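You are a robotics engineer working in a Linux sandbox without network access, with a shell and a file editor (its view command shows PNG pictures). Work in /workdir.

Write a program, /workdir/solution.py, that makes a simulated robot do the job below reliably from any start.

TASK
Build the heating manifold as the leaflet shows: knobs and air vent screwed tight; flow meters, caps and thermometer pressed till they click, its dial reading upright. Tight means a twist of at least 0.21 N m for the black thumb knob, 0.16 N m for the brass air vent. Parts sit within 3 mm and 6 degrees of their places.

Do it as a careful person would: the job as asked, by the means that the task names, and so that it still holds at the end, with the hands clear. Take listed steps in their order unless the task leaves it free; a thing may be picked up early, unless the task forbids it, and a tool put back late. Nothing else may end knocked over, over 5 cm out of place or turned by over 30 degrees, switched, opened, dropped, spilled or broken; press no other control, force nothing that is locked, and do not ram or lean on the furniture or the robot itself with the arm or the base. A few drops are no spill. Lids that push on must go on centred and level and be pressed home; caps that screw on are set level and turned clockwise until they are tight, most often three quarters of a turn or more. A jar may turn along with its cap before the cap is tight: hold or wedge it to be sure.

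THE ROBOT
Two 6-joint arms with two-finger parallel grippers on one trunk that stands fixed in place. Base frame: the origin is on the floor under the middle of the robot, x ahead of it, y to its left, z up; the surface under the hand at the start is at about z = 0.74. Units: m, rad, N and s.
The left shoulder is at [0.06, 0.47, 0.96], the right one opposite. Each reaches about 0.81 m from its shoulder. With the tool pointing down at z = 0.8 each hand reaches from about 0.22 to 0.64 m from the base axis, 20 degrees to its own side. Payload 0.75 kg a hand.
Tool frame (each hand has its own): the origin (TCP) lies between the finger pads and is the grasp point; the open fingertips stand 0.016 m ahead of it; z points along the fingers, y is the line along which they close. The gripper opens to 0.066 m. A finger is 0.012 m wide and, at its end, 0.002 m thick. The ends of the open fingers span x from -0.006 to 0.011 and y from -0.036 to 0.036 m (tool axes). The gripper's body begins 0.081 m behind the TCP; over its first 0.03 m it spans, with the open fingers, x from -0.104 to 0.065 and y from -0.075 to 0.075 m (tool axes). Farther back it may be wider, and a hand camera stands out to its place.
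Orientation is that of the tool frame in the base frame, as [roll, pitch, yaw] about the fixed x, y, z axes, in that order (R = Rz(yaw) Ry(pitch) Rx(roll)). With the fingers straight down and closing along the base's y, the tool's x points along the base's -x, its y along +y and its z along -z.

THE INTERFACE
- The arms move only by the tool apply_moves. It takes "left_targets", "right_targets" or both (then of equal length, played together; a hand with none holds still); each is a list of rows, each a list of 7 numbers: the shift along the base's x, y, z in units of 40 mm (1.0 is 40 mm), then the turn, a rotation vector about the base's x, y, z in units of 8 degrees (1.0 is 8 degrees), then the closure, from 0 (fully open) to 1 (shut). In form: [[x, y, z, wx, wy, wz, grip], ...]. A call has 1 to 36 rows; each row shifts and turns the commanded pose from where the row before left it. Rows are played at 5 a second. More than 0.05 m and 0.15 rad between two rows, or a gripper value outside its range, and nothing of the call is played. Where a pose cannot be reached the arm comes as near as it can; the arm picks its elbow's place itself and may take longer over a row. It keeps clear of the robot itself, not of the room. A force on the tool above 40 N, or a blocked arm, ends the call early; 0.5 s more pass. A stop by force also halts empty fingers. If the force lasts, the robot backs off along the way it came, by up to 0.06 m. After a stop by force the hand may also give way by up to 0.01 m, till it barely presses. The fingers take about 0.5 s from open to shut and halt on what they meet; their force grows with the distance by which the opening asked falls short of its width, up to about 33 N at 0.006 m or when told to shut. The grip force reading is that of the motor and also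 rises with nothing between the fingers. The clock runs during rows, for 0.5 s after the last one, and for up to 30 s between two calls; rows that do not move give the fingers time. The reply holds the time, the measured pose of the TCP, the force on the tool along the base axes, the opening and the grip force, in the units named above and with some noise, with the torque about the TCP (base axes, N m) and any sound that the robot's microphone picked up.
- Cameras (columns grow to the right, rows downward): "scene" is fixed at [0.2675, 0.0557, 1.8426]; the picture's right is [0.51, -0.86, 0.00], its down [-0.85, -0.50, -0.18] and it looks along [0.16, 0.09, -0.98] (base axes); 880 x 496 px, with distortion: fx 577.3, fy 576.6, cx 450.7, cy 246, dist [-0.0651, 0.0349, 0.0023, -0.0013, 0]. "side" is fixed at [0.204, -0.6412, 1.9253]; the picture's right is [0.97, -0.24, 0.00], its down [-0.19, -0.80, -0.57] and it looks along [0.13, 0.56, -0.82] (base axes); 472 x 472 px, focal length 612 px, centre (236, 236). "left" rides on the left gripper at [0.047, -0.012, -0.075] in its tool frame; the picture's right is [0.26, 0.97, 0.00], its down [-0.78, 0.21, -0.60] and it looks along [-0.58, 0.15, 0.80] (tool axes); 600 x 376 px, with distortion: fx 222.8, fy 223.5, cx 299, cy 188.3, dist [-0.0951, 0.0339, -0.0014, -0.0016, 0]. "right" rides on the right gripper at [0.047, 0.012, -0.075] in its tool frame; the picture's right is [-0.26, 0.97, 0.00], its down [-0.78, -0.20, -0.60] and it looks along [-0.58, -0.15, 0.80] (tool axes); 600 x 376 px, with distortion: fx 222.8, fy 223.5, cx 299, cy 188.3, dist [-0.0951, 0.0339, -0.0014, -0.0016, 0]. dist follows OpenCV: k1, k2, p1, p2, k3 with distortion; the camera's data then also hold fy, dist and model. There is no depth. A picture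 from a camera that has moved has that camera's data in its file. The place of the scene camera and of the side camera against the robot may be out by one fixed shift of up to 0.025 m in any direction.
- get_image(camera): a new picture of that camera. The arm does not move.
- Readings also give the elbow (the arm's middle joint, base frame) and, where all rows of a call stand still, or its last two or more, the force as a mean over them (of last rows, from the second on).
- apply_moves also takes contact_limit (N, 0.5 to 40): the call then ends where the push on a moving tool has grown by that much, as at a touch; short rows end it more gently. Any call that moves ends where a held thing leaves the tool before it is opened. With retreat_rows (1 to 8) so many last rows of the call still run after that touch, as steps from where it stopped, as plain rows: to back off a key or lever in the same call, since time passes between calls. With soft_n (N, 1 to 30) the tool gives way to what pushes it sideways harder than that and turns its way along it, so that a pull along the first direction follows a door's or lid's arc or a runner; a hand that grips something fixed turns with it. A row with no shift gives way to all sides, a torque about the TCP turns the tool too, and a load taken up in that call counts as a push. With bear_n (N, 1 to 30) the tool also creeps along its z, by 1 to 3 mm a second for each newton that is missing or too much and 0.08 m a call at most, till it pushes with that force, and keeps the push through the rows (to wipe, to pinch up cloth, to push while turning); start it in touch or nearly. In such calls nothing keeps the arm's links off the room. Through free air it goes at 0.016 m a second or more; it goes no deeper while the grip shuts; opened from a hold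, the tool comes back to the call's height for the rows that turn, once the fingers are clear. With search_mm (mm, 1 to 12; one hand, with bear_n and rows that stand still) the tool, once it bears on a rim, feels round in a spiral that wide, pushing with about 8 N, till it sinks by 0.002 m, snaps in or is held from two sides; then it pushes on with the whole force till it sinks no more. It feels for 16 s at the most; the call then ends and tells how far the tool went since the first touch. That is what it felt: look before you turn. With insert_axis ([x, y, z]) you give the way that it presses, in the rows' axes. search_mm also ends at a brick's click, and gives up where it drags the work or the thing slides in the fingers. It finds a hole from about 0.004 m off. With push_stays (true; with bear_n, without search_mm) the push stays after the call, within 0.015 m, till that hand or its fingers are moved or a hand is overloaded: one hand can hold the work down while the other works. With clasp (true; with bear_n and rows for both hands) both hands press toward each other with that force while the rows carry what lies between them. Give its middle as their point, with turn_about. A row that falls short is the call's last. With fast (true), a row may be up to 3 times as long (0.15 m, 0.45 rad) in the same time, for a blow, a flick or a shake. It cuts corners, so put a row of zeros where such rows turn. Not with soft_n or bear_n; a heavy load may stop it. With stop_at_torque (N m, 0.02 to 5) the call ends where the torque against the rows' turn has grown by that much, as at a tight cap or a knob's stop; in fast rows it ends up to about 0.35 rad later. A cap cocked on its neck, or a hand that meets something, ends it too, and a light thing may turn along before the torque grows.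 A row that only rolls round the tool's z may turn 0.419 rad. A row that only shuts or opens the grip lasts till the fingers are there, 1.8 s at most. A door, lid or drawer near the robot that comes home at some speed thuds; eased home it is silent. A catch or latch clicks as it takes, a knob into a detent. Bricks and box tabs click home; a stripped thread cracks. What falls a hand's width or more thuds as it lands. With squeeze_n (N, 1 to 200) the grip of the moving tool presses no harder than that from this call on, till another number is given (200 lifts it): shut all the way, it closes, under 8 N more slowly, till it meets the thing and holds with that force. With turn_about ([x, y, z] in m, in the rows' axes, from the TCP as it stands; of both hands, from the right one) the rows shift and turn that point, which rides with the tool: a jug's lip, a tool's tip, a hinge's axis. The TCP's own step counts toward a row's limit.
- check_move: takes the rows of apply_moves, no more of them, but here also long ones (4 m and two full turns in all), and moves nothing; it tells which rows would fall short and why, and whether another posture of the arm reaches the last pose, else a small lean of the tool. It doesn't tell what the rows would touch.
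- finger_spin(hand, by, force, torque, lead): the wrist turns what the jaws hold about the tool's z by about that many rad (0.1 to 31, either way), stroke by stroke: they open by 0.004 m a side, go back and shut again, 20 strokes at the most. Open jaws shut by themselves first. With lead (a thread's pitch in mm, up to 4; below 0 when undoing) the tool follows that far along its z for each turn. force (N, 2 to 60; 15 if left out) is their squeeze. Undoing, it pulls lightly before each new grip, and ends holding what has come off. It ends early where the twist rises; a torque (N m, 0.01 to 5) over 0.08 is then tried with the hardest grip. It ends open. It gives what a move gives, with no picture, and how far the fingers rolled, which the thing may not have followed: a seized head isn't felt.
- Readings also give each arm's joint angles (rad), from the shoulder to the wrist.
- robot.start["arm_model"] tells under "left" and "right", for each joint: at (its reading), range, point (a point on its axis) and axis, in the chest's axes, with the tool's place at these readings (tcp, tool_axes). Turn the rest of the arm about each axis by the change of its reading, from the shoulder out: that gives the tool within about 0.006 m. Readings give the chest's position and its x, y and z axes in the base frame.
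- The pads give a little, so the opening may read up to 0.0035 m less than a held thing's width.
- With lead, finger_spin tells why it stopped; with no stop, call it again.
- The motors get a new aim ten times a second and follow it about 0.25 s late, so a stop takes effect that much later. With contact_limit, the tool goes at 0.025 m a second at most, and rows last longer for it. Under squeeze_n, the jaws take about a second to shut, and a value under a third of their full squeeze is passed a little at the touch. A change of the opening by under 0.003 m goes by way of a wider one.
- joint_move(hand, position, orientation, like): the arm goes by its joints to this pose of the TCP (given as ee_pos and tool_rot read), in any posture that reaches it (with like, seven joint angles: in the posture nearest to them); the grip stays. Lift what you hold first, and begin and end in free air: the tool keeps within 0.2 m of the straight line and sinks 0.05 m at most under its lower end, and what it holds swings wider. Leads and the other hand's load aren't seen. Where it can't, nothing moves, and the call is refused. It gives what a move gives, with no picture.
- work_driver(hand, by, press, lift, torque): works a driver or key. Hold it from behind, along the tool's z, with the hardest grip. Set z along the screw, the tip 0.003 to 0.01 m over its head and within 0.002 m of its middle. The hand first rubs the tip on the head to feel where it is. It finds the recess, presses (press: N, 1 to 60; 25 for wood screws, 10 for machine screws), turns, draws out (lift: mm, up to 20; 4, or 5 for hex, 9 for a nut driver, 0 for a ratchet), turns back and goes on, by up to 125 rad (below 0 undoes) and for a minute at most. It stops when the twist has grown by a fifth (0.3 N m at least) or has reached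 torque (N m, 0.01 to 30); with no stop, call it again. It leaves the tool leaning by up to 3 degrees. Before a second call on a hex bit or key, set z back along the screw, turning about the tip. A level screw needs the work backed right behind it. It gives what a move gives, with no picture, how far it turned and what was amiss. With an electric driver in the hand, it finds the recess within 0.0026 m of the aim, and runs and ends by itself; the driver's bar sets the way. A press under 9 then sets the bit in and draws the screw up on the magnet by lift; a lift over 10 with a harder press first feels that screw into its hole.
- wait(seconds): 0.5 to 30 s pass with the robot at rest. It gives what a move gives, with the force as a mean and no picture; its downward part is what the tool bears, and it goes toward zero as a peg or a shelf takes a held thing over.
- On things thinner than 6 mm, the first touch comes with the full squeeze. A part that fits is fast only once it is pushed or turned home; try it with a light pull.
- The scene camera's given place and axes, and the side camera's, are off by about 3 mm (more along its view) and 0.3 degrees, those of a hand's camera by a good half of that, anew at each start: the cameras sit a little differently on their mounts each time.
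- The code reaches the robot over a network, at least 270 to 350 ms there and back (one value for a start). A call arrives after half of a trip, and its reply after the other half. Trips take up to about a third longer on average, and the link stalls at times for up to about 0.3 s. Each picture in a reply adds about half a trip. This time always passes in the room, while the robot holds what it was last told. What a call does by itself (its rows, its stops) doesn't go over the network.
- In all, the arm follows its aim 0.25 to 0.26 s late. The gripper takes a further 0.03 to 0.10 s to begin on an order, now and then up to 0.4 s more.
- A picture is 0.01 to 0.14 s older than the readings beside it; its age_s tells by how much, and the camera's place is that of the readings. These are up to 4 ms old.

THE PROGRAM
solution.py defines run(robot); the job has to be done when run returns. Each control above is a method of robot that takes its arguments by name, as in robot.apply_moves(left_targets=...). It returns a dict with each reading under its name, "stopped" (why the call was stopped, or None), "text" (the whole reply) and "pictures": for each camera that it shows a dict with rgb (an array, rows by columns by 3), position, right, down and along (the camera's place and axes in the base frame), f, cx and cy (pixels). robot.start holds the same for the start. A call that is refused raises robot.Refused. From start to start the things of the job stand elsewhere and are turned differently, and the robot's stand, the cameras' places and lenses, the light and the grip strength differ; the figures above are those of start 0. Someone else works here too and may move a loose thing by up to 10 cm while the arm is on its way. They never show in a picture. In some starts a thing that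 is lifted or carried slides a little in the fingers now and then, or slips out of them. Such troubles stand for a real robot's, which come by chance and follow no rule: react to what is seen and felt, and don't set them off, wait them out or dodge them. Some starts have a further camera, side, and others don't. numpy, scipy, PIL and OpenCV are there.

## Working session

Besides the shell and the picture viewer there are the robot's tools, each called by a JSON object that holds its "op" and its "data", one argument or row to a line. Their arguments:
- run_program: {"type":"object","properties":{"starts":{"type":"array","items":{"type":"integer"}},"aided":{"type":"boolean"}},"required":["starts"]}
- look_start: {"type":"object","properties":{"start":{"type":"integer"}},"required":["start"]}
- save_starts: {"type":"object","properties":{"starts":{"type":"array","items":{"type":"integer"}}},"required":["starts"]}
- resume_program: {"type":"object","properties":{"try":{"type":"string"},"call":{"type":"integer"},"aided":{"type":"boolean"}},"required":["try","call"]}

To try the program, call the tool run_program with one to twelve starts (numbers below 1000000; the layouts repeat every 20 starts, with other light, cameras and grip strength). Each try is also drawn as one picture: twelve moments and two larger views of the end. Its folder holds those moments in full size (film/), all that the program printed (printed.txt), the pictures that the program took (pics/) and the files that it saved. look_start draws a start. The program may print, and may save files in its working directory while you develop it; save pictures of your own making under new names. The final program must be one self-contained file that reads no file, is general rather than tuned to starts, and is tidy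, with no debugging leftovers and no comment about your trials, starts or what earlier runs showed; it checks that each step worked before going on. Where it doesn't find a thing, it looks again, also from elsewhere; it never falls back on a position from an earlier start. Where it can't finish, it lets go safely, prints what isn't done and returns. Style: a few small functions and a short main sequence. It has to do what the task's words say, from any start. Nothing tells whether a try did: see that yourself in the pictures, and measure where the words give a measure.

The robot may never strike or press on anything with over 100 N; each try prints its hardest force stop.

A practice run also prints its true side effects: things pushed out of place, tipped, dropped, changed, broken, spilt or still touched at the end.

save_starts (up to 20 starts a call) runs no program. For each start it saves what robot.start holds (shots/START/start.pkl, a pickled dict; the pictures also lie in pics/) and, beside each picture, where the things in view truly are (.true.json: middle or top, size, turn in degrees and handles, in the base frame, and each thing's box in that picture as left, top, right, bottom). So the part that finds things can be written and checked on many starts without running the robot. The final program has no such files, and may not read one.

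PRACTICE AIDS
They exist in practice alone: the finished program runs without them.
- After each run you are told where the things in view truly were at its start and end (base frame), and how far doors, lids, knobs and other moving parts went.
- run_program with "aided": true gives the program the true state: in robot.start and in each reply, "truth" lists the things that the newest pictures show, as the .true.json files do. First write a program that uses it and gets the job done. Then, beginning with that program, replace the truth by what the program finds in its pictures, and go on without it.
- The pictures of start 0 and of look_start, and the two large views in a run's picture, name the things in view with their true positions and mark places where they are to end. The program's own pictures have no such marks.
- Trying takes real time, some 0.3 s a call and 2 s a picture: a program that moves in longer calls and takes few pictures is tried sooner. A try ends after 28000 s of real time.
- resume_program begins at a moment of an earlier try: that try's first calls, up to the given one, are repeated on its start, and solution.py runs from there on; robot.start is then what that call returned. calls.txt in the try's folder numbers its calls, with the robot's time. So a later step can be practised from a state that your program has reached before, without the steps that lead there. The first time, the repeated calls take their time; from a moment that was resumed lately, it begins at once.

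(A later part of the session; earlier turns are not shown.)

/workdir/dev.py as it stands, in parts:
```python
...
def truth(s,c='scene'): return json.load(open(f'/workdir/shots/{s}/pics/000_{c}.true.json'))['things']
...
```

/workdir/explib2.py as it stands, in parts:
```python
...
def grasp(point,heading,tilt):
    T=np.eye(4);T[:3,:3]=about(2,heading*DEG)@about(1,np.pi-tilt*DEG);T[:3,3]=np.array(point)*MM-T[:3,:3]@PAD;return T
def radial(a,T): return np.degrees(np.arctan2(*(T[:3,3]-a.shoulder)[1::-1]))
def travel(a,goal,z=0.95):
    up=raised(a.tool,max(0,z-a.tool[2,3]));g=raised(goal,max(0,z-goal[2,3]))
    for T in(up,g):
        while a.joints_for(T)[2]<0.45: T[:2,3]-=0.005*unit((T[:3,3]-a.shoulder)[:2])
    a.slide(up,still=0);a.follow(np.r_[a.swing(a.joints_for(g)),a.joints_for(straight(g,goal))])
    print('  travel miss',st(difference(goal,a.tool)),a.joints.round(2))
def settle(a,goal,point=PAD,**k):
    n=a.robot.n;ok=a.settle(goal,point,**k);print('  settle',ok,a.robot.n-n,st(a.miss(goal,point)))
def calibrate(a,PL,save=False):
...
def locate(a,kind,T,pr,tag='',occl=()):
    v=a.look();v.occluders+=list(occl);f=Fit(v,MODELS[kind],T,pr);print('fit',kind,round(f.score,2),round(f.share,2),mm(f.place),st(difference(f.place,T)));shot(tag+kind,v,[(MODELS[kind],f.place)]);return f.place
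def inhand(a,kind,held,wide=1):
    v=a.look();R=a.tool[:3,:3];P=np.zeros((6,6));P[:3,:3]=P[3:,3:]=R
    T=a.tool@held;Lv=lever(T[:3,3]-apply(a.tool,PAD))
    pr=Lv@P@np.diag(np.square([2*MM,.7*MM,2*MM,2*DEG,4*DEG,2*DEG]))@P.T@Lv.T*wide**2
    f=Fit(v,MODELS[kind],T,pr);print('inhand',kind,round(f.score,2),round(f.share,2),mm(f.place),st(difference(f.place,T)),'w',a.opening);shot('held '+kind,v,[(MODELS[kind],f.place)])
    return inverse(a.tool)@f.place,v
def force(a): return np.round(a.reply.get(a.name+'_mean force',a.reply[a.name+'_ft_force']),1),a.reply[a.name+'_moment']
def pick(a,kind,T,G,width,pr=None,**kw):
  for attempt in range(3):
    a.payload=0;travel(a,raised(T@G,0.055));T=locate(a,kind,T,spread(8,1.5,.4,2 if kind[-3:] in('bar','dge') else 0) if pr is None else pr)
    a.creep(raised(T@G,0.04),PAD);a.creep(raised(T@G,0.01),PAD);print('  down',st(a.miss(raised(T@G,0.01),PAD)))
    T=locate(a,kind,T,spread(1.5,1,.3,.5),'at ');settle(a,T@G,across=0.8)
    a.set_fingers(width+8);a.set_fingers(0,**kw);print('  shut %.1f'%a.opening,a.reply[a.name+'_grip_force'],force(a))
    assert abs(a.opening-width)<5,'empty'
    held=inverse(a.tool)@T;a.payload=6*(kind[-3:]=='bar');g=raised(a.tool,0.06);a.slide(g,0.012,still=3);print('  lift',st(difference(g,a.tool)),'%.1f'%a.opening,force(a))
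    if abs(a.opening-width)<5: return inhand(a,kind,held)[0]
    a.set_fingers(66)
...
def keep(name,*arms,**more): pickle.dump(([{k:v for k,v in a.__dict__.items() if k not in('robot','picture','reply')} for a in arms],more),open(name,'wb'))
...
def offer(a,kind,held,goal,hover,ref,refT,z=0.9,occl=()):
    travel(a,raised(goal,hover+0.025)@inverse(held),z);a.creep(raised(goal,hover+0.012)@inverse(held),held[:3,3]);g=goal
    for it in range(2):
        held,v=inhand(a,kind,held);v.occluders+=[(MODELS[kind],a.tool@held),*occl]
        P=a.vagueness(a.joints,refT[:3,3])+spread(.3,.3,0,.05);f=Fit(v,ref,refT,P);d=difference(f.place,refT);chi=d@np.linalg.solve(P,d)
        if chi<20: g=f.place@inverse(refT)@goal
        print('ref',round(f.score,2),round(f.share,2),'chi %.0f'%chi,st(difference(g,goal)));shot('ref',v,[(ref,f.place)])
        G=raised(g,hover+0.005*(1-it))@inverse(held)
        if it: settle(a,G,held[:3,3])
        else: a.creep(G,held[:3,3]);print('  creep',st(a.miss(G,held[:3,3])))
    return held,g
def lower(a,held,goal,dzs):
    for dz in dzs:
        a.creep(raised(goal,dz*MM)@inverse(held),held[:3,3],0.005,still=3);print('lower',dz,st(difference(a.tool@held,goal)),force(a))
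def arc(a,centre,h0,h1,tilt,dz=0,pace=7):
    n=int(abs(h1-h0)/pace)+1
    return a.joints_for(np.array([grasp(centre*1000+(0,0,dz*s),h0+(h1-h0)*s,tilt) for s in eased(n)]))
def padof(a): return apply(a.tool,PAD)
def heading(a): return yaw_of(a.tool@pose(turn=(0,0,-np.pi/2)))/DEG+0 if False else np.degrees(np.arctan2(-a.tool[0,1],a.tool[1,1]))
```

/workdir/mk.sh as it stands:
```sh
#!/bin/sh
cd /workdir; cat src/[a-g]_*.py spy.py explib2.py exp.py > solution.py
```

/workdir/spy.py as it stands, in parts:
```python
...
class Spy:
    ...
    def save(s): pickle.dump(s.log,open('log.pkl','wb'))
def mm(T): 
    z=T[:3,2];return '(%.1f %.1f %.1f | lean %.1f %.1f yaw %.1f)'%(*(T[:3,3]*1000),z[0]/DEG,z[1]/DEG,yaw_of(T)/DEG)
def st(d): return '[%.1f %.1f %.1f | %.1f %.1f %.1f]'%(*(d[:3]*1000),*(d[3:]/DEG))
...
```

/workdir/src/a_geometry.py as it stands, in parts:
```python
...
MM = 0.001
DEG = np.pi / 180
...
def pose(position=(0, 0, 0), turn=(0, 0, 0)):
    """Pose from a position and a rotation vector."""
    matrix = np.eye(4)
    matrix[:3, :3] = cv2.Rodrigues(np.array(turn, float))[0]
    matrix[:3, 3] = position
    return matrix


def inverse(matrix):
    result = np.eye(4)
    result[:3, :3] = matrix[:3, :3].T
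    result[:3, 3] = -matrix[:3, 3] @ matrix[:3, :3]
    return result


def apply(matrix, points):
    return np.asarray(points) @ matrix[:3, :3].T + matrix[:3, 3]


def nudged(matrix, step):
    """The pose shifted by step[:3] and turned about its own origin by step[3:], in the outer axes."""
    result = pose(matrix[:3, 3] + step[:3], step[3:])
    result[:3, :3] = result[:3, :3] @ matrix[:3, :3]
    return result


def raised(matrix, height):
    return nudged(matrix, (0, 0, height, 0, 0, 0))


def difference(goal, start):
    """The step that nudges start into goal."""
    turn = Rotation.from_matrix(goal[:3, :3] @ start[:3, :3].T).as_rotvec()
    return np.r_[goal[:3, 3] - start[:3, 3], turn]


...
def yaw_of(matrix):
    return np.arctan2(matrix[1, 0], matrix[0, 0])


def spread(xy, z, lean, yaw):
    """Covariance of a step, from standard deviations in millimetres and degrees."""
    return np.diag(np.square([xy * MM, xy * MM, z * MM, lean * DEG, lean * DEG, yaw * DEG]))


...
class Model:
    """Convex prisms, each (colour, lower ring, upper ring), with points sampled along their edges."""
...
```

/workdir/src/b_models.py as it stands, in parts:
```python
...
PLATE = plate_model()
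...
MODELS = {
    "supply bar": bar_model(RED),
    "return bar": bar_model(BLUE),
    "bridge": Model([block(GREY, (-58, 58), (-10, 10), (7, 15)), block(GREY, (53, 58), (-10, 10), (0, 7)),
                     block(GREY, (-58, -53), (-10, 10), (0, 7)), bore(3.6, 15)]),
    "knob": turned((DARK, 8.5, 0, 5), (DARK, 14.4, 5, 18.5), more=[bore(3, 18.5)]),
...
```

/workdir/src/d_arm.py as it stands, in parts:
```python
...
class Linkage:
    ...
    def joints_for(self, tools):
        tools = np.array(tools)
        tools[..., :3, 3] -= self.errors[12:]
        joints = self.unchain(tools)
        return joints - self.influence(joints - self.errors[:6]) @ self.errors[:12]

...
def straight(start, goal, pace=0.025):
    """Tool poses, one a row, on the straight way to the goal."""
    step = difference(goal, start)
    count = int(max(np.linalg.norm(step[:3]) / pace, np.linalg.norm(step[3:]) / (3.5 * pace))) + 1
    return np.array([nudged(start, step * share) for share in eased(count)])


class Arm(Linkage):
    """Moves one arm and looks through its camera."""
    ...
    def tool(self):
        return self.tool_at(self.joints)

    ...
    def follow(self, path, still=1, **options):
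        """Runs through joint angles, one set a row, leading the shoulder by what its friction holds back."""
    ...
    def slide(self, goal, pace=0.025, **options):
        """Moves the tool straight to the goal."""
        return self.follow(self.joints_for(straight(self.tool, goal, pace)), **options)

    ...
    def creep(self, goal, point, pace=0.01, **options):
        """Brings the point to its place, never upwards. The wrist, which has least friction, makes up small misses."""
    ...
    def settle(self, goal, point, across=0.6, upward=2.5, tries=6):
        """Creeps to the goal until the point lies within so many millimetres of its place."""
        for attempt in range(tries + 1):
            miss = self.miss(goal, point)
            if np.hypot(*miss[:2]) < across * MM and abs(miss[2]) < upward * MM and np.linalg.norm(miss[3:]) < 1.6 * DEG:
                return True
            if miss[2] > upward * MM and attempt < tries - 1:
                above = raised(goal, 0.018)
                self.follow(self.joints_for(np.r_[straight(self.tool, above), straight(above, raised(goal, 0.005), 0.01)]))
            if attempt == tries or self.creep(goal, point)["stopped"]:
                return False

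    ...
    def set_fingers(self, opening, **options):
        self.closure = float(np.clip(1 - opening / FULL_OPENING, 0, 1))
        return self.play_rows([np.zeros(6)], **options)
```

View /workdir/v/a.png

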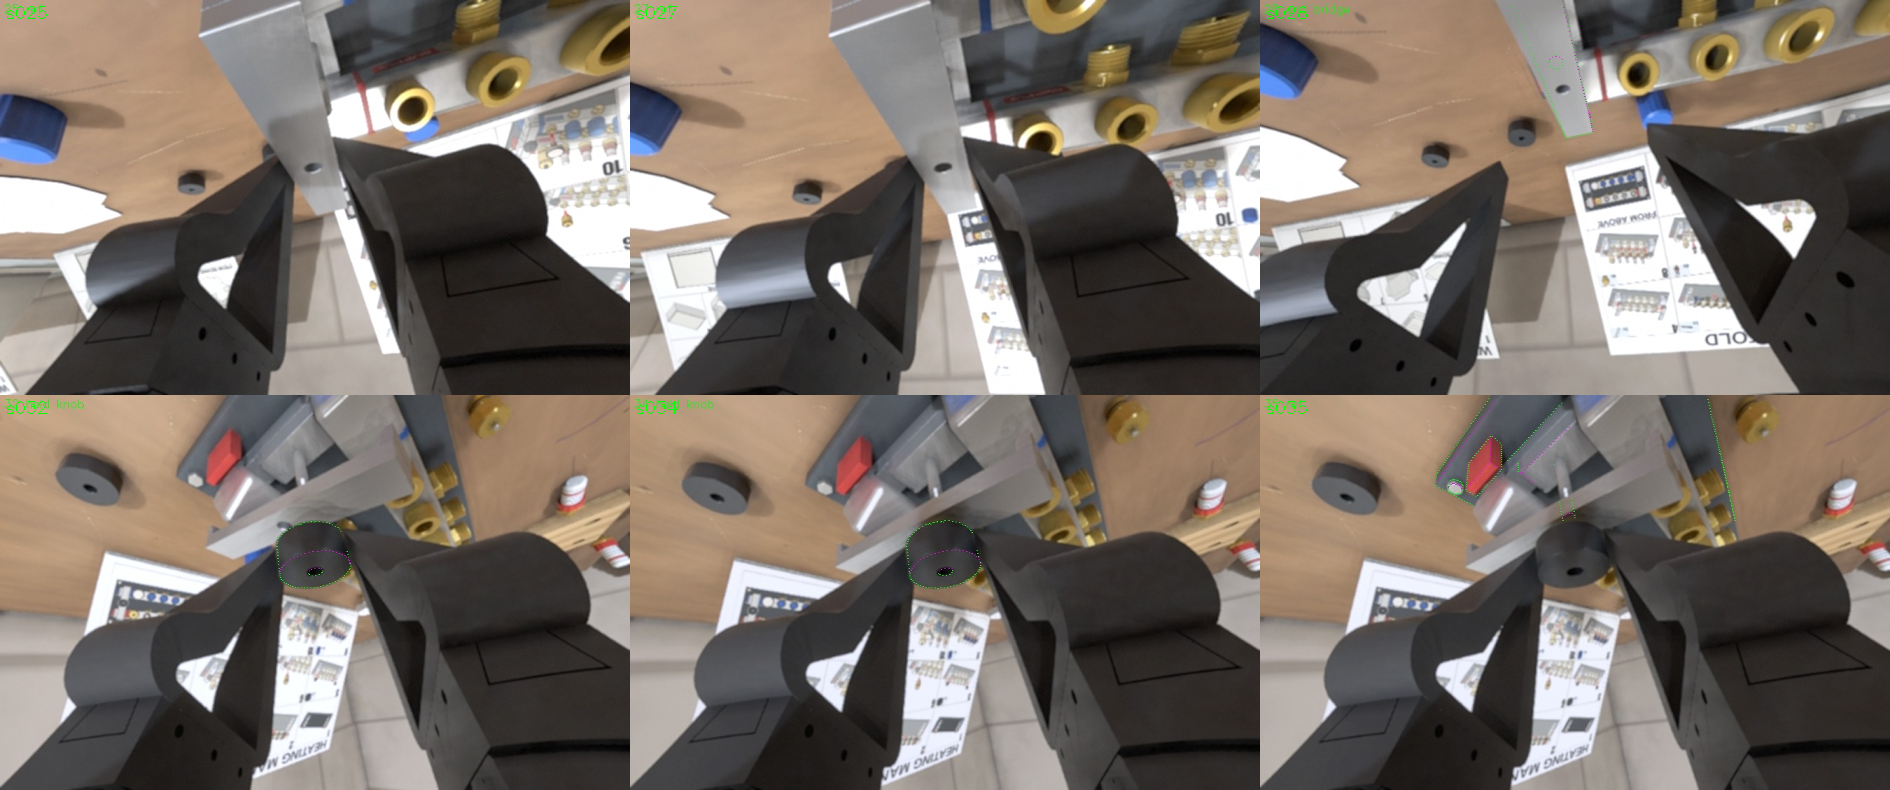

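```bash
cd /workdir
cat >> explib2.py <<'E'
def group(*items):
    return Model([(c,apply(T,lo*MM)/MM,apply(T,up*MM)/MM) for m,T in items for c,lo,up in m.solids],3)
def insert(a,kind,held,goal,mouth,ref,refT,occl=(),z=0.9,depth=5):
    for k,off in enumerate([(0,0),(0,0),(2,0),(-1,1.7),(-1,-1.7)]):
        held,g=offer(a,kind,held,goal,(mouth+8)*MM,ref,refT,z if k==0 else 0,occl)
        g=nudged(g,np.r_[off,0,0,0,0]*MM)
        if any(off): settle(a,raised(g,(mouth+6)*MM)@inverse(held),held[:3,3])
        for dz in(mouth+3,mouth-depth):
            a.creep(raised(g,dz*MM)@inverse(held),held[:3,3],0.005,still=2);print('  sink',dz,st(difference(a.tool@held,g)),force(a))
        if difference(a.tool@held,g)[2]<(mouth-2)*MM: return held,g
    assert 0,'no insertion'
def screw(a,kind,axis,z,grip,tilt,h0,half,n,torque,width):
    for k in range(n):
        h=heading(a);c=padof(a)
        a.follow(arc(a,c,h,h0-half,tilt,-2),still=2,stop_at_torque=torque)
        print(k,'turned %.0f'%(h-heading(a)),(padof(a)*1000).round(1),force(a),'w %.1f'%a.opening)
        a.set_fingers(width+14);c2=padof(a)
        h=heading(a);base=np.r_[axis,z+(grip+6)*MM]
        a.follow(arc(a,c2,h,h0+half,tilt,(base[2]-c2[2])*1000))
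        T=locate(a,kind,pose(np.r_[axis,z]),spread(1.5,1,1,0));axis=T[:2,3];z=T[2,3]
        settle(a,grasp(T[:3,3]*1000+(0,0,grip),h0+half,tilt),across=1)
        a.set_fingers(0);assert a.opening>width-4
E
cat > exp.py <<'E'
def run(robot):
    robot=Spy(robot)
    try:
        L=Arm(robot,'left');R=Arm(robot,'right');PL=pose((0.527,0.10,0.74))
        calibrate(R,PL)
        travel(R,grasp((300,-400,1000),20,0),0.95)
        calibrate(L,PL);on=[(PLATE,np.eye(4))]
        for kind,T,x,G in(('supply bar',pose((0.3815,0.113,0.74),(0,0,-2*DEG)),37,grasp((-7.5,0,17),-90,25)),('return bar',pose((0.2975,0.049,0.74),(0,0,4*DEG)),-37,grasp((-7.5,0,17),-90,10))):
            held=pick(L,kind,T,G,45)
            held,goal=insert(L,kind,held,PL@pose((x*MM,0,24*MM)),12,group(*on),PL,depth=8)
            lower(L,held,goal,(-4,));on.append((MODELS[kind],pose((x*MM,0,24*MM))))
            L.set_fingers(56);L.payload=0;L.slide(raised(L.tool,0.05),0.012);L.set_fingers(66)
        travel(L,grasp((300,450,1000),-20,0),1.0);REF=group(*on)
        keep('k0.pkl',L,R);print('CALL',robot.n)
        kind='bridge';T=pose((.5,-.119,.74),(0,0,8*DEG))
        held=pick(R,kind,T,grasp((0,0,15),0,32),20)
        held,goal=insert(R,kind,held,PL@pose((0,-.122,.047)),22,REF,PL,depth=8)
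        lower(R,held,goal,(-1,))
        R.set_fingers(36);R.slide(raised(R.tool,0.05),0.012);R.set_fingers(66);locate(R,kind,goal,spread(2,2,1,1),'end ');occl=[(MODELS[kind],PL@pose((0,-.122,.047)))]
        kind='knob';T=pose((.644,-.203,.74));h=radial(R,T)
        held=pick(R,kind,T,grasp((0,0,15),h,28),29)
        g=PL@pose((0,-.122,.062));g=g@pose(turn=(0,0,(radial(R,g)-h+20)*DEG))
        held,goal=insert(R,kind,held,g,14,REF,PL,occl,depth=7)
        lower(R,held,goal,(3,));keep('k2.pkl',L,R,held=held,goal=goal);print('CALL',robot.n)
        T=R.tool@inhand(R,kind,held)[0]
        screw(R,kind,T[:2,3],T[2,3],14,28,radial(R,goal),38,14,0.25,28.5)
    finally: robot.save()
E
./mk.sh
```

```text
(no output)
```

{"op": "run_program", "data": {
  "starts": [0,60]
}}

```text
start 0: the program crashed; ended at 215 s after 121 calls; force stops 2, the hardest at 40 N; side effects: mf bridge1 is still touched; picture: runs/016_start0/film.png
truly, at the start (base frame, m): red-banded supply bar middle [0.374, 0.113, 0.762], turned -92.0 degrees; blue-banded return bar middle [0.29, 0.049, 0.762], turned -86.0 degrees; clamp bridge middle [0.331, -0.21, 0.747], turned 17.0 degrees; clamp bridge middle [0.5, -0.119, 0.747], turned 98.0 degrees; brass valve insert middle [0.367, 0.492, 0.754], turned -83.0 degrees; brass valve insert middle [0.518, 0.265, 0.754], turned -8.0 degrees; brass valve insert middle [0.428, 0.056, 0.754], turned -10.0 degrees; brass valve insert middle [0.468, 0.516, 0.754], turned -95.0 degrees; black thumb knob middle [0.644, -0.203, 0.749], turned 107.0 degrees; black thumb knob middle [0.64, -0.092, 0.749], turned -36.0 degrees; flow meter middle [0.255, 0.349, 0.769], turned 24.0 degrees; blue valve cap middle [0.515, -0.217, 0.757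], turned -168.0 degrees; flow meter middle [0.271, 0.276, 0.769], turned 14.0 degrees; blue valve cap middle [0.639, 0.044, 0.757], turned -170.0 degrees; flow meter middle [0.286, 0.43, 0.769], turned -91.0 degrees; blue valve cap middle [0.41, -0.175, 0.757], turned -148.0 degrees
truly, at the end (base frame, m): red-banded supply bar middle [0.511, -0.002, 0.798], turned -150.0 degrees; blue-banded return bar middle [0.48, 0.106, 0.815], turned -91.0 degrees; clamp bridge middle [0.331, -0.21, 0.747], turned 17.0 degrees; clamp bridge middle [0.507, -0.142, 0.75], turned 104.0 degrees; brass valve insert middle [0.367, 0.492, 0.754], turned -83.0 degrees; brass valve insert middle [0.518, 0.265, 0.754], turned -8.0 degrees; brass valve insert middle [0.428, 0.056, 0.754], turned -10.0 degrees; brass valve insert middle [0.468, 0.516, 0.754], turned -95.0 degrees; black thumb knob middle [0.644, -0.203, 0.749], turned 107.0 degrees; black thumb knob middle [0.64, -0.092, 0.749], turned -36.0 degrees; flow meter middle [0.255, 0.349, 0.769], turned 24.0 degrees; blue valve cap middle [0.515, -0.217, 0.757], turned -168.0 degrees; flow meter middle [0.271, 0.276, 0.769], turned 14.0 degrees; blue valve cap middle [0.639, 0.043, 0.757], turned -169.0 degrees; flow meter middle [0.286, 0.43, 0.769], turned -91.0 degrees; blue valve cap middle [0.41, -0.175, 0.757], turned -148.0 degrees
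 -0.1 1.2 | -1.5 -1.8 0.6] w 39.9
ref 0.15 0.27 chi 11 [-1.5 -2.2 3.5 | -0.0 -0.2 0.4]
      [89 t=160] apply_moves None | left hand out of reach, approached as far as the arm can: row 1 (row 1: joint 2 at its end (1 is at the shoulder); short by 0.005 m and 0.035 rad)
      [91 t=162] apply_moves None | left hand out of reach, approached as far as the arm can: row 2 (row 2: joint 2 at its end (1 is at the shoulder); short by 0.023 m and 0.017 rad)
      [93 t=165] apply_moves None | left hand out of reach, approached as far as the arm can: row 2 (row 2: joint 2 at its end (1 is at the shoulder); short by 0.011 m and 0.017 rad)
      [95 t=168] apply_moves None | left hand out of reach, approached as far as the arm can: row 2 (row 2: joint 2 at its end (1 is at the shoulder); short by 0.006 m and 0.0 rad)
  settle False 10 [3.1 -3.0 -8.6 | 0.6 0.6 -0.0]
  sink 15 [-1.3 2.5 32.1 | -0.8 -1.2 0.0] (array([-0.2,  0.1, -3.8]), [0.08, 0.2, 0.03])
  sink 4 [-3.5 5.7 2.1 | -0.0 -0.4 -0.7] (array([ 5.9, -5.2, -4.7]), [-0.01, -0.08, -0.23])
      [101 t=177] apply_moves None | left hand out of reach, approached as far as the arm can: row 1 (row 1: joint 2 at its end (1 is at the shoulder); short by 0.004 m and 0.017 rad)
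lower -4 [-3.4 5.7 2.2 | -0.0 -0.4 -0.6] (array([ 3.7, -1.8, -5.9]), [0.07, -0.08, -0.2])
      [103 t=180] apply_moves None | left hand out of reach, approached as far as the arm can: row 4 (row 4: joint 2 at its end (1 is at the shoulder); short by 0.004 m and 0.0 rad)
  travel miss [1.2 2.5 -12.5 | -0.9 0.5 -0.0] [ 0.13 -0.37  2.08 -0.05  1.43 -0.19]
CALL 106
  travel miss [-1.2 5.0 7.1 | 0.7 -0.4 0.6] [ 0.75  0.66  1.55 -0.57  0.58  1.1 ]
fit bridge 0.84 0.73 (500.1 -144.0 740.0 | lean 0.1 0.1 yaw 15.7) [0.1 -25.0 -0.0 | -0.1 0.1 7.7]
  down [-3.8 5.9 -0.3 | 0.4 -0.0 0.8]
fit bridge 0.94 0.78 (499.2 -143.6 739.7 | lean -0.0 0.1 yaw 15.8) [-0.9 0.5 -0.2 | 0.0 -0.2 0.2]
  settle True 7 [-0.1 0.1 -0.3 | -0.2 0.4 0.2]
  shut 7.3 33.5 (array([-3.7, -3. ,  3.4]), [0.22, -0.2, 0.15])
Traceback (most recent call last):
  File "solution.py", line 764, in run
    held=pick(R,kind,T,grasp((0,0,15),0,32),20)
  File "solution.py", line 695, in pick
    assert abs(a.opening-width)<5,'empty'
           ^^^^^^^^^^^^^^^^^^^^^^
AssertionError: empty

start 60: the program crashed; ended at 277 s after 169 calls; force stops 3, the hardest at 40 N; side effects: mf bridge1 is still touched; picture: runs/016_start60/film.png
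truly, at the start (base frame, m): red-banded supply bar middle [0.374, 0.113, 0.762], turned -92.0 degrees; blue-banded return bar middle [0.29, 0.049, 0.762], turned -86.0 degrees; clamp bridge middle [0.331, -0.21, 0.747], turned 17.0 degrees; clamp bridge middle [0.5, -0.119, 0.747], turned 98.0 degrees; brass valve insert middle [0.367, 0.492, 0.754], turned -83.0 degrees; brass valve insert middle [0.518, 0.265, 0.754], turned -8.0 degrees; brass valve insert middle [0.428, 0.056, 0.754], turned -10.0 degrees; brass valve insert middle [0.468, 0.516, 0.754], turned -95.0 degrees; black thumb knob middle [0.644, -0.203, 0.749], turned 107.0 degrees; black thumb knob middle [0.64, -0.092, 0.749], turned -36.0 degrees; flow meter middle [0.255, 0.349, 0.769], turned 24.0 degrees; blue valve cap middle [0.515, -0.217, 0.757], turned -168.0 degrees; flow meter middle [0.271, 0.276, 0.769], turned 14.0 degrees; blue valve cap middle [0.639, 0.044, 0.757], turned -170.0 degrees; flow meter middle [0.286, 0.43, 0.769], turned -91.0 degrees; blue valve cap middle [0.41, -0.175, 0.757], turned -148.0 degrees
truly, at the end (base frame, m): red-banded supply bar middle [0.556, 0.058, 0.788], turned -90.0 degrees; blue-banded return bar middle [0.482, 0.1, 0.786], turned -90.0 degrees; clamp bridge middle [0.331, -0.21, 0.747], turned 17.0 degrees; clamp bridge middle [0.529, -0.023, 0.817], turned 90.0 degrees; brass valve insert middle [0.367, 0.492, 0.754], turned -83.0 degrees; brass valve insert middle [0.518, 0.265, 0.754], turned -8.0 degrees; brass valve insert middle [0.428, 0.056, 0.754], turned -10.0 degrees; brass valve insert middle [0.468, 0.516, 0.754], turned -95.0 degrees; black thumb knob middle [0.644, -0.203, 0.749], turned 107.0 degrees; black thumb knob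 middle [0.64, -0.092, 0.749], turned -36.0 degrees; flow meter middle [0.255, 0.349, 0.769], turned 24.0 degrees; blue valve cap middle [0.515, -0.217, 0.757], turned -168.0 degrees; flow meter middle [0.271, 0.276, 0.769], turned 14.0 degrees; blue valve cap middle [0.639, 0.044, 0.757], turned -170.0 degrees; flow meter middle [0.286, 0.43, 0.769], turned -91.0 degrees; blue valve cap middle [0.41, -0.175, 0.757], turned -148.0 degrees
 w 18.9
ref 0.22 0.22 chi 5 [-0.5 1.6 -1.0 | -0.1 -0.2 0.2]
  creep [0.4 2.0 3.9 | 0.2 1.1 -0.1]
inhand bridge 0.47 0.66 (526.7 -22.5 817.7 | lean -3.1 0.7 yaw 0.9) [0.8 0.1 1.0 | -0.4 -1.9 0.5] w 18.9
ref 0.28 0.23 chi 4 [-0.9 1.6 -0.3 | -0.1 -0.1 0.2]
  settle True 3 [-0.3 0.3 1.5 | -0.3 0.2 -0.0]
  settle True 2 [-0.2 -0.3 -0.0 | -0.4 0.6 -0.0]
  sink 25 [0.5 0.7 27.9 | 0.5 -0.6 -0.1] (array([0.6, 1.1, 4.3]), [-0.18, 0.07, -0.09])
  sink 14 [2.9 2.1 25.8 | 0.6 -1.8 0.5] (array([-0.2,  0.8, 11.1]), [-0.28, -0.04, -0.09])
  travel miss [2.7 3.5 12.9 | 0.7 -1.2 0.5] [ 0.84  0.98  0.74 -0.31  1.14  0.97]
inhand bridge 0.56 0.79 (527.1 -21.6 834.2 | lean -0.6 0.0 yaw -1.2) [-0.3 -0.4 -0.8 | -0.5 -1.0 -0.9] w 18.9
ref 0.24 0.25 chi 11 [-0.1 1.5 -1.1 | -0.3 -0.3 0.3]
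  creep [1.7 0.1 6.0 | -0.0 0.1 0.0]
inhand bridge 0.57 0.79 (525.1 -21.0 815.0 | lean -0.7 1.3 yaw 0.4) [0.0 -0.2 0.2 | -1.1 -0.4 0.1] w 18.9
ref 0.3 0.22 chi 4 [-1.7 1.4 -0.1 | -0.1 0.1 0.1]
  settle True 0 [0.3 0.5 1.9 | 1.2 0.9 -0.3]
  settle True 2 [-0.5 -0.2 1.9 | 0.4 0.5 -0.0]
  sink 25 [0.7 0.4 26.1 | -0.3 -0.5 -0.1] (array([-7.4, -8.1,  3. ]), [0.0, -0.05, 0.02])
  sink 14 [3.0 3.1 24.7 | 0.2 -1.3 0.2] (array([0.5, 1.1, 9.3]), [-0.26, 0.0, -0.14])
  travel miss [2.7 1.6 10.0 | 0.7 -1.4 0.4] [ 0.83  0.98  0.72 -0.26  1.14  0.93]
inhand bridge 0.56 0.77 (528.3 -22.1 833.7 | lean -1.3 -0.0 yaw -0.3) [0.4 0.0 -0.3 | 0.1 -1.5 -0.1] w 18.9
ref 0.22 0.25 chi 5 [-0.5 1.6 -1.9 | -0.0 -0.0 0.2]
  creep [1.0 1.2 7.5 | 0.1 0.8 -0.3]
inhand bridge 0.56 0.72 (524.4 -21.5 813.8 | lean -2.6 0.4 yaw 1.0) [-1.5 0.1 1.4 | -0.3 -1.8 0.3] w 18.9
ref 0.3 0.22 chi 3 [-1.2 1.4 -0.5 | -0.0 0.0 0.1]
  settle True 3 [-0.1 -0.0 0.5 | -0.2 -0.1 0.2]
  settle True 4 [-0.1 0.0 0.3 | 0.4 -0.3 0.4]
  sink 25 [1.0 0.8 26.2 | -0.0 0.1 -0.1] (array([6.4, 7.3, 6.2]), [-0.25, 0.0, -0.09])
  sink 14 [1.3 1.2 24.7 | -0.0 -0.1 0.2] (array([-12. , -11.9,   9.9]), [0.04, -0.07, -0.02])
Traceback (most recent call last):
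  File "solution.py", line 765, in run
    held,goal=insert(R,kind,held,PL@pose((0,-.122,.047)),22,REF,PL,depth=8)
              ~~~~~~^^^^^^^^^^^^^^^^^^^^^^^^^^^^^^^^^^^^^^^^^^^^^^^^^^^^^^^
  File "solution.py", line 737, in insert
    assert 0,'no insertion'
           ^
AssertionError: no insertion
```

```bash
cd /workdir && sed -n 14,52p runs/016_start0/printed.txt | cut -c1-150; echo; sed -n 14,30p runs/016_start60/printed.txt | cut -c1-150
```

```text
  travel miss [-3.7 -4.8 -2.4 | 0.0 0.5 -0.6] [ 0.71  0.48  1.81  0.54  0.66 -1.28]
fit supply bar 0.42 0.63 (396.5 121.2 739.5 | lean -0.1 0.1 yaw -1.7) [15.0 8.2 -0.5 | -0.1 -0.1 0.3]
  down [-2.1 1.5 -3.7 | 0.7 1.1 -0.2]
fit supply bar 0.33 0.69 (395.8 121.3 739.5 | lean -0.1 -0.1 yaw -1.8) [-0.7 0.1 0.0 | 0.2 0.0 -0.1]
  settle True 3 [0.0 -0.2 1.1 | 0.5 0.5 0.0]
  shut 44.7 33.4 (array([-4.4,  3.2,  2.5]), [0.13, -0.32, 0.17])
  lift [1.4 -1.6 5.8 | -0.3 -0.1 -0.2] 44.7 (array([  3.1,  -3.3, -11.8]), [0.14, -0.13, 0.15])
inhand supply bar 0.19 0.75 (393.6 124.5 793.8 | lean 0.5 -9.2 yaw -1.7) [-0.5 2.0 0.4 | 8.8 0.5 -0.1] w 44.699999999999996
  travel miss [28.8 27.7 7.5 | -0.3 0.2 6.2] [ 0.55  0.92  0.99  0.6   1.04 -1.38]
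inhand supply bar 0.16 0.76 (540.6 76.2 793.3 | lean -0.0 -4.6 yaw -8.5) [0.1 0.4 6.5 | 3.7 0.6 -3.1] w 50.6
ref 0.58 0.06 chi 3 [-4.3 2.1 -7.7 | 0.6 0.9 -0.0]
      [38 t=73] apply_moves stopped in row 5 (left hand): the arm was blocked; the commanded pose is now the measured one | stopped in row 5 (left han
  creep [18.1 20.9 1.2 | -2.8 1.1 7.9]
inhand supply bar 0.15 0.76 (541.6 79.6 781.8 | lean -4.6 -3.3 yaw -10.2) [0.4 -0.7 1.3 | -0.0 -3.8 -2.1] w 50.4
ref 0.56 0.05 chi 1 [-0.9 1.0 -2.1 | 0.2 0.3 0.2]
      [42 t=80] apply_moves stopped in row 5 (left hand): the arm was blocked; the commanded pose is now the measured one | stopped in row 5 (left han
  settle False 3 [21.5 21.7 28.0 | -0.8 -0.0 4.9]
  sink 15 [-23.2 -21.9 -8.1 | 0.7 -0.4 -5.2] (array([-1.4, -1.5,  3.2]), [0.0, 0.16, -1.13])
  sink 4 [-20.8 -22.2 -8.2 | 0.8 -1.2 -5.7] (array([-27.6,  10.9,  10.3]), [0.4, 0.16, -1.94])
      [45 t=87] apply_moves stopped in row 7 (left hand): the force on the tool passed its limit at 40 N (the readings are from after the stop); the c
lower -4 [-19.1 -23.2 -8.5 | 0.6 -2.5 -7.3] (array([4.5, 0.2, 3.7]), [0.0, -0.09, -0.44])
  travel miss [0.0 -2.8 -9.3 | -0.4 0.9 0.3] [ 1.05  0.52  1.64  0.05  0.84 -0.48]
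fit return bar 0.53 0.71 (296.7 47.2 740.4 | lean 0.1 0.2 yaw 3.8) [-0.8 -1.8 0.4 | -0.2 0.1 -0.2]
  down [1.3 -0.8 1.0 | 0.9 0.8 0.3]
fit return bar 0.46 0.72 (296.0 47.1 740.3 | lean -0.2 0.1 yaw 3.8) [-0.7 -0.1 -0.1 | 0.1 -0.2 -0.1]
  settle True 7 [0.2 0.1 0.9 | -0.3 -0.4 0.2]
  shut 44.6 33.0 (array([-2.4,  4.5,  2.6]), [-0.4, -0.18, 0.07])
  lift [1.4 -2.2 5.6 | -0.7 -0.5 -0.1] 44.6 (array([  1.3,  -2.6, -12.8]), [-0.26, -0.04, 0.04])
inhand return bar 0.45 0.71 (293.9 50.2 793.9 | lean 0.5 -0.3 yaw 3.9) [-0.3 1.4 -0.3 | -0.2 0.2 0.1] w 44.6
  travel miss [1.1 0.9 0.7 | 0.6 -0.8 -0.1] [ 0.69  0.82  1.06  0.13  1.17 -0.92]
inhand return bar 0.47 0.7 (488.7 95.3 798.9 | lean 0.2 10.4 yaw -0.2) [0.1 -2.1 -0.4 | -9.8 -0.1 -0.1] w 44.6
ref 0.16 0.33 chi 7 [-2.9 1.7 -11.2 | 0.5 0.7 0.3]
  creep [-2.0 1.1 -15.8 | 0.8 1.4 -0.1]
inhand return bar 0.49 0.7 (488.9 96.7 793.6 | lean -0.9 12.9 yaw 0.5) [0.0 -2.9 0.3 | -12.6 -0.1 -0.1] w 44.6
ref 0.16 0.36 chi 9 [-2.6 1.8 -11.5 | 0.4 0.7 0.4]
  settle False 9 [0.8 -1.6 4.8 | -0.7 -0.4 0.3]
  sink 15 [0.7 0.2 11.3 | 0.1 0.1 -0.4] (array([ 5.5, -4.9,  0.3]), [-0.17, -0.06, -0.14])
  sink 4 [1.5 -0.2 10.4 | -0.0 -0.7 0.2] (array([ 1.3, -0.9, 11.1]), [-0.74, -0.56, -0.28])
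  travel miss [5.4 -2.0 16.6 | -0.9 -1.1 -1.0] [ 0.8   1.21  0.37 -0.18  1.76 -0.75]

  travel miss [-1.5 -1.5 -3.1 | -0.1 0.2 0.0] [ 0.72  0.48  1.81  0.54  0.66 -1.29]
fit supply bar 0.62 0.7 (392.7 98.3 739.4 | lean -0.2 0.4 yaw -1.9) [11.2 -14.7 -0.6 | -0.4 -0.2 0.1]
  down [-0.8 2.3 -0.9 | 1.0 0.6 -0.0]
fit supply bar 0.54 0.69 (392.6 98.5 740.4 | lean -0.3 0.1 yaw -1.8) [-0.1 0.3 0.9 | 0.3 -0.1 0.1]
  settle True 2 [0.3 -0.5 0.4 | 0.6 0.2 -0.0]
  shut 44.6 30.9 (array([-1.3,  1.5,  5. ]), [0.15, 0.06, -0.08])
  lift [3.7 -2.0 8.6 | -0.9 -0.6 0.8] 44.6 (array([  1.6,  -1.5, -13.2]), [0.15, -0.12, 0.15])
inhand supply bar 0.49 0.72 (387.4 100.9 790.6 | lean 0.5 -2.2 yaw -2.1) [-0.1 -1.3 -0.3 | 1.4 0.2 0.6] w 44.6
  travel miss [3.4 0.1 9.8 | -0.3 -0.6 -0.1] [ 0.52  0.95  0.9   0.43  1.1  -1.21]
inhand supply bar 0.51 0.73 (562.8 101.2 796.8 | lean -0.7 -2.6 yaw -0.4) [-0.0 0.9 0.4 | 2.7 -0.1 -0.1] w 44.6
ref 0.74 0.09 chi 0 [-1.2 0.4 -1.6 | 0.1 0.2 -0.0]
  creep [-1.6 1.1 -2.0 | 0.1 0.0 0.0]
inhand supply bar 0.52 0.73 (563.3 100.9 788.4 | lean 0.2 -0.1 yaw -0.3) [-0.1 0.1 0.2 | -0.1 -0.0 -0.1] w 44.6
ref 0.69 0.09 chi 0 [-1.3 0.2 -1.9 | 0.1 0.2 -0.1]
  settle True 6 [-0.3 -0.2 -0.8 | -0.1 -0.2 0.2]
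  sink 15 [0.3 0.2 20.9 | 0.0 0.5 0.3] (array([ 1.8, -0.5, -5. ]), [0.34, 0.19, -0.11])
  sink 4 [2.9 -0.8 13.7 | -0.4 -0.6 0.4] (array([ 0.3,  0.2, -1.5]), [0.42, 0.16, -0.13])
```

```bash
cd /workdir && python3 -c "
from dev import *
print(truth(0,'left')[:3]); print([t['name'] for t in truth(0,'left')])" && python3 - <<'E'
s=open('/workdir/src/d_arm.py').read()
s=s.replace("""                above = raised(goal, 0.018)
                self.follow(self.joints_for(np.r_[straight(self.tool, above), straight(above, raised(goal, 0.005), 0.01)]))
""","""                self.slide(raised(goal, 0.035), still=2)
                self.slide(raised(goal, 0.012), 0.015)
""")
open('/workdir/src/d_arm.py','w').write(s)
s=open('/workdir/explib2.py').read()
s=s.replace("    a.payload=0;travel(a,raised(T@G,0.055));T=locate(","""    a.payload=0;travel(a,raised(T@G,0.06));T2=cheat(a,kind,T)
    if np.linalg.norm(T2[:3,3]-T[:3,3])>0.008: print('MOVED',mm(T2));T=T2;travel(a,raised(T@G,0.06))
    T=locate(""").replace("spread(8,1.5,.4,2 if","spread(4,1.5,.4,2 if")
s=s.replace("    travel(a,raised(goal,hover+0.025)@inverse(held),z);a.creep(raised(goal,hover+0.012)","    travel(a,raised(goal,hover+0.03)@inverse(held),z);a.creep(raised(goal,hover+0.015)").replace("hover+0.005*(1-it)","hover+0.006*(1-it)")
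s=s.replace("z if k==0 else 0,occl","z if k==0 else (goal@inverse(held))[2,3]+mouth*MM+0.055,occl")
s=s.replace("        while a.joints_for(T)[2]<0.45:","        while a.joints_for(T)[2]<0.55:")
s+='''
def cheat(a,kind,T):
    best=None
    for c in(a.name,'scene'):
      for t in a.robot.get_image(camera=c).get('truth',[]):
        if kind in t['name'] and not t.get('tilt'):
            y={'bar':t['turn']+90,'dge':(t['turn']-90+90-yaw_of(T)/DEG)%180-90+yaw_of(T)/DEG}.get(kind[-3:],yaw_of(T)/DEG)*DEG
            p=np.array(t['centre'][:2])+(kind[-3:]=='bar')*0.0075*np.array([np.cos(y),np.sin(y)]);d=np.linalg.norm(p-T[:2,3])
            if d<0.11 and(best is None or d<best[0]): best=d,pose((*p,T[2,3]),(0,0,y))
    return best[1] if best else T
'''
open('/workdir/explib2.py','w').write(s)
E
```

```text
[{'name': 'red-banded supply bar', 'centre': [0.374, 0.113, 0.762], 'size': [0.28, 0.045, 0.044], 'yaw': -92.0, 'tilt': 0, 'foot_top_z': [0.74, 0.784], 'box': [-35, -21, 192, 75]}, {'name': 'blue-banded return bar', 'centre': [0.29, 0.049, 0.762], 'size': [0.28, 0.045, 0.044], 'yaw': -86.0, 'tilt': 0, 'foot_top_z': [0.74, 0.784]}, {'name': 'clamp bridge', 'centre': [0.331, -0.21, 0.747], 'size': [0.02, 0.116, 0.015], 'yaw': 17.0, 'tilt': 0, 'foot_top_z': [0.74, 0.755]}]
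['red-banded supply bar', 'blue-banded return bar', 'clamp bridge', 'clamp bridge', 'brass valve insert', 'brass valve insert', 'brass valve insert', 'brass valve insert', 'black thumb knob', 'black thumb knob', 'flow meter', 'blue valve cap', 'flow meter', 'blue valve cap', 'flow meter', 'blue valve cap']
```

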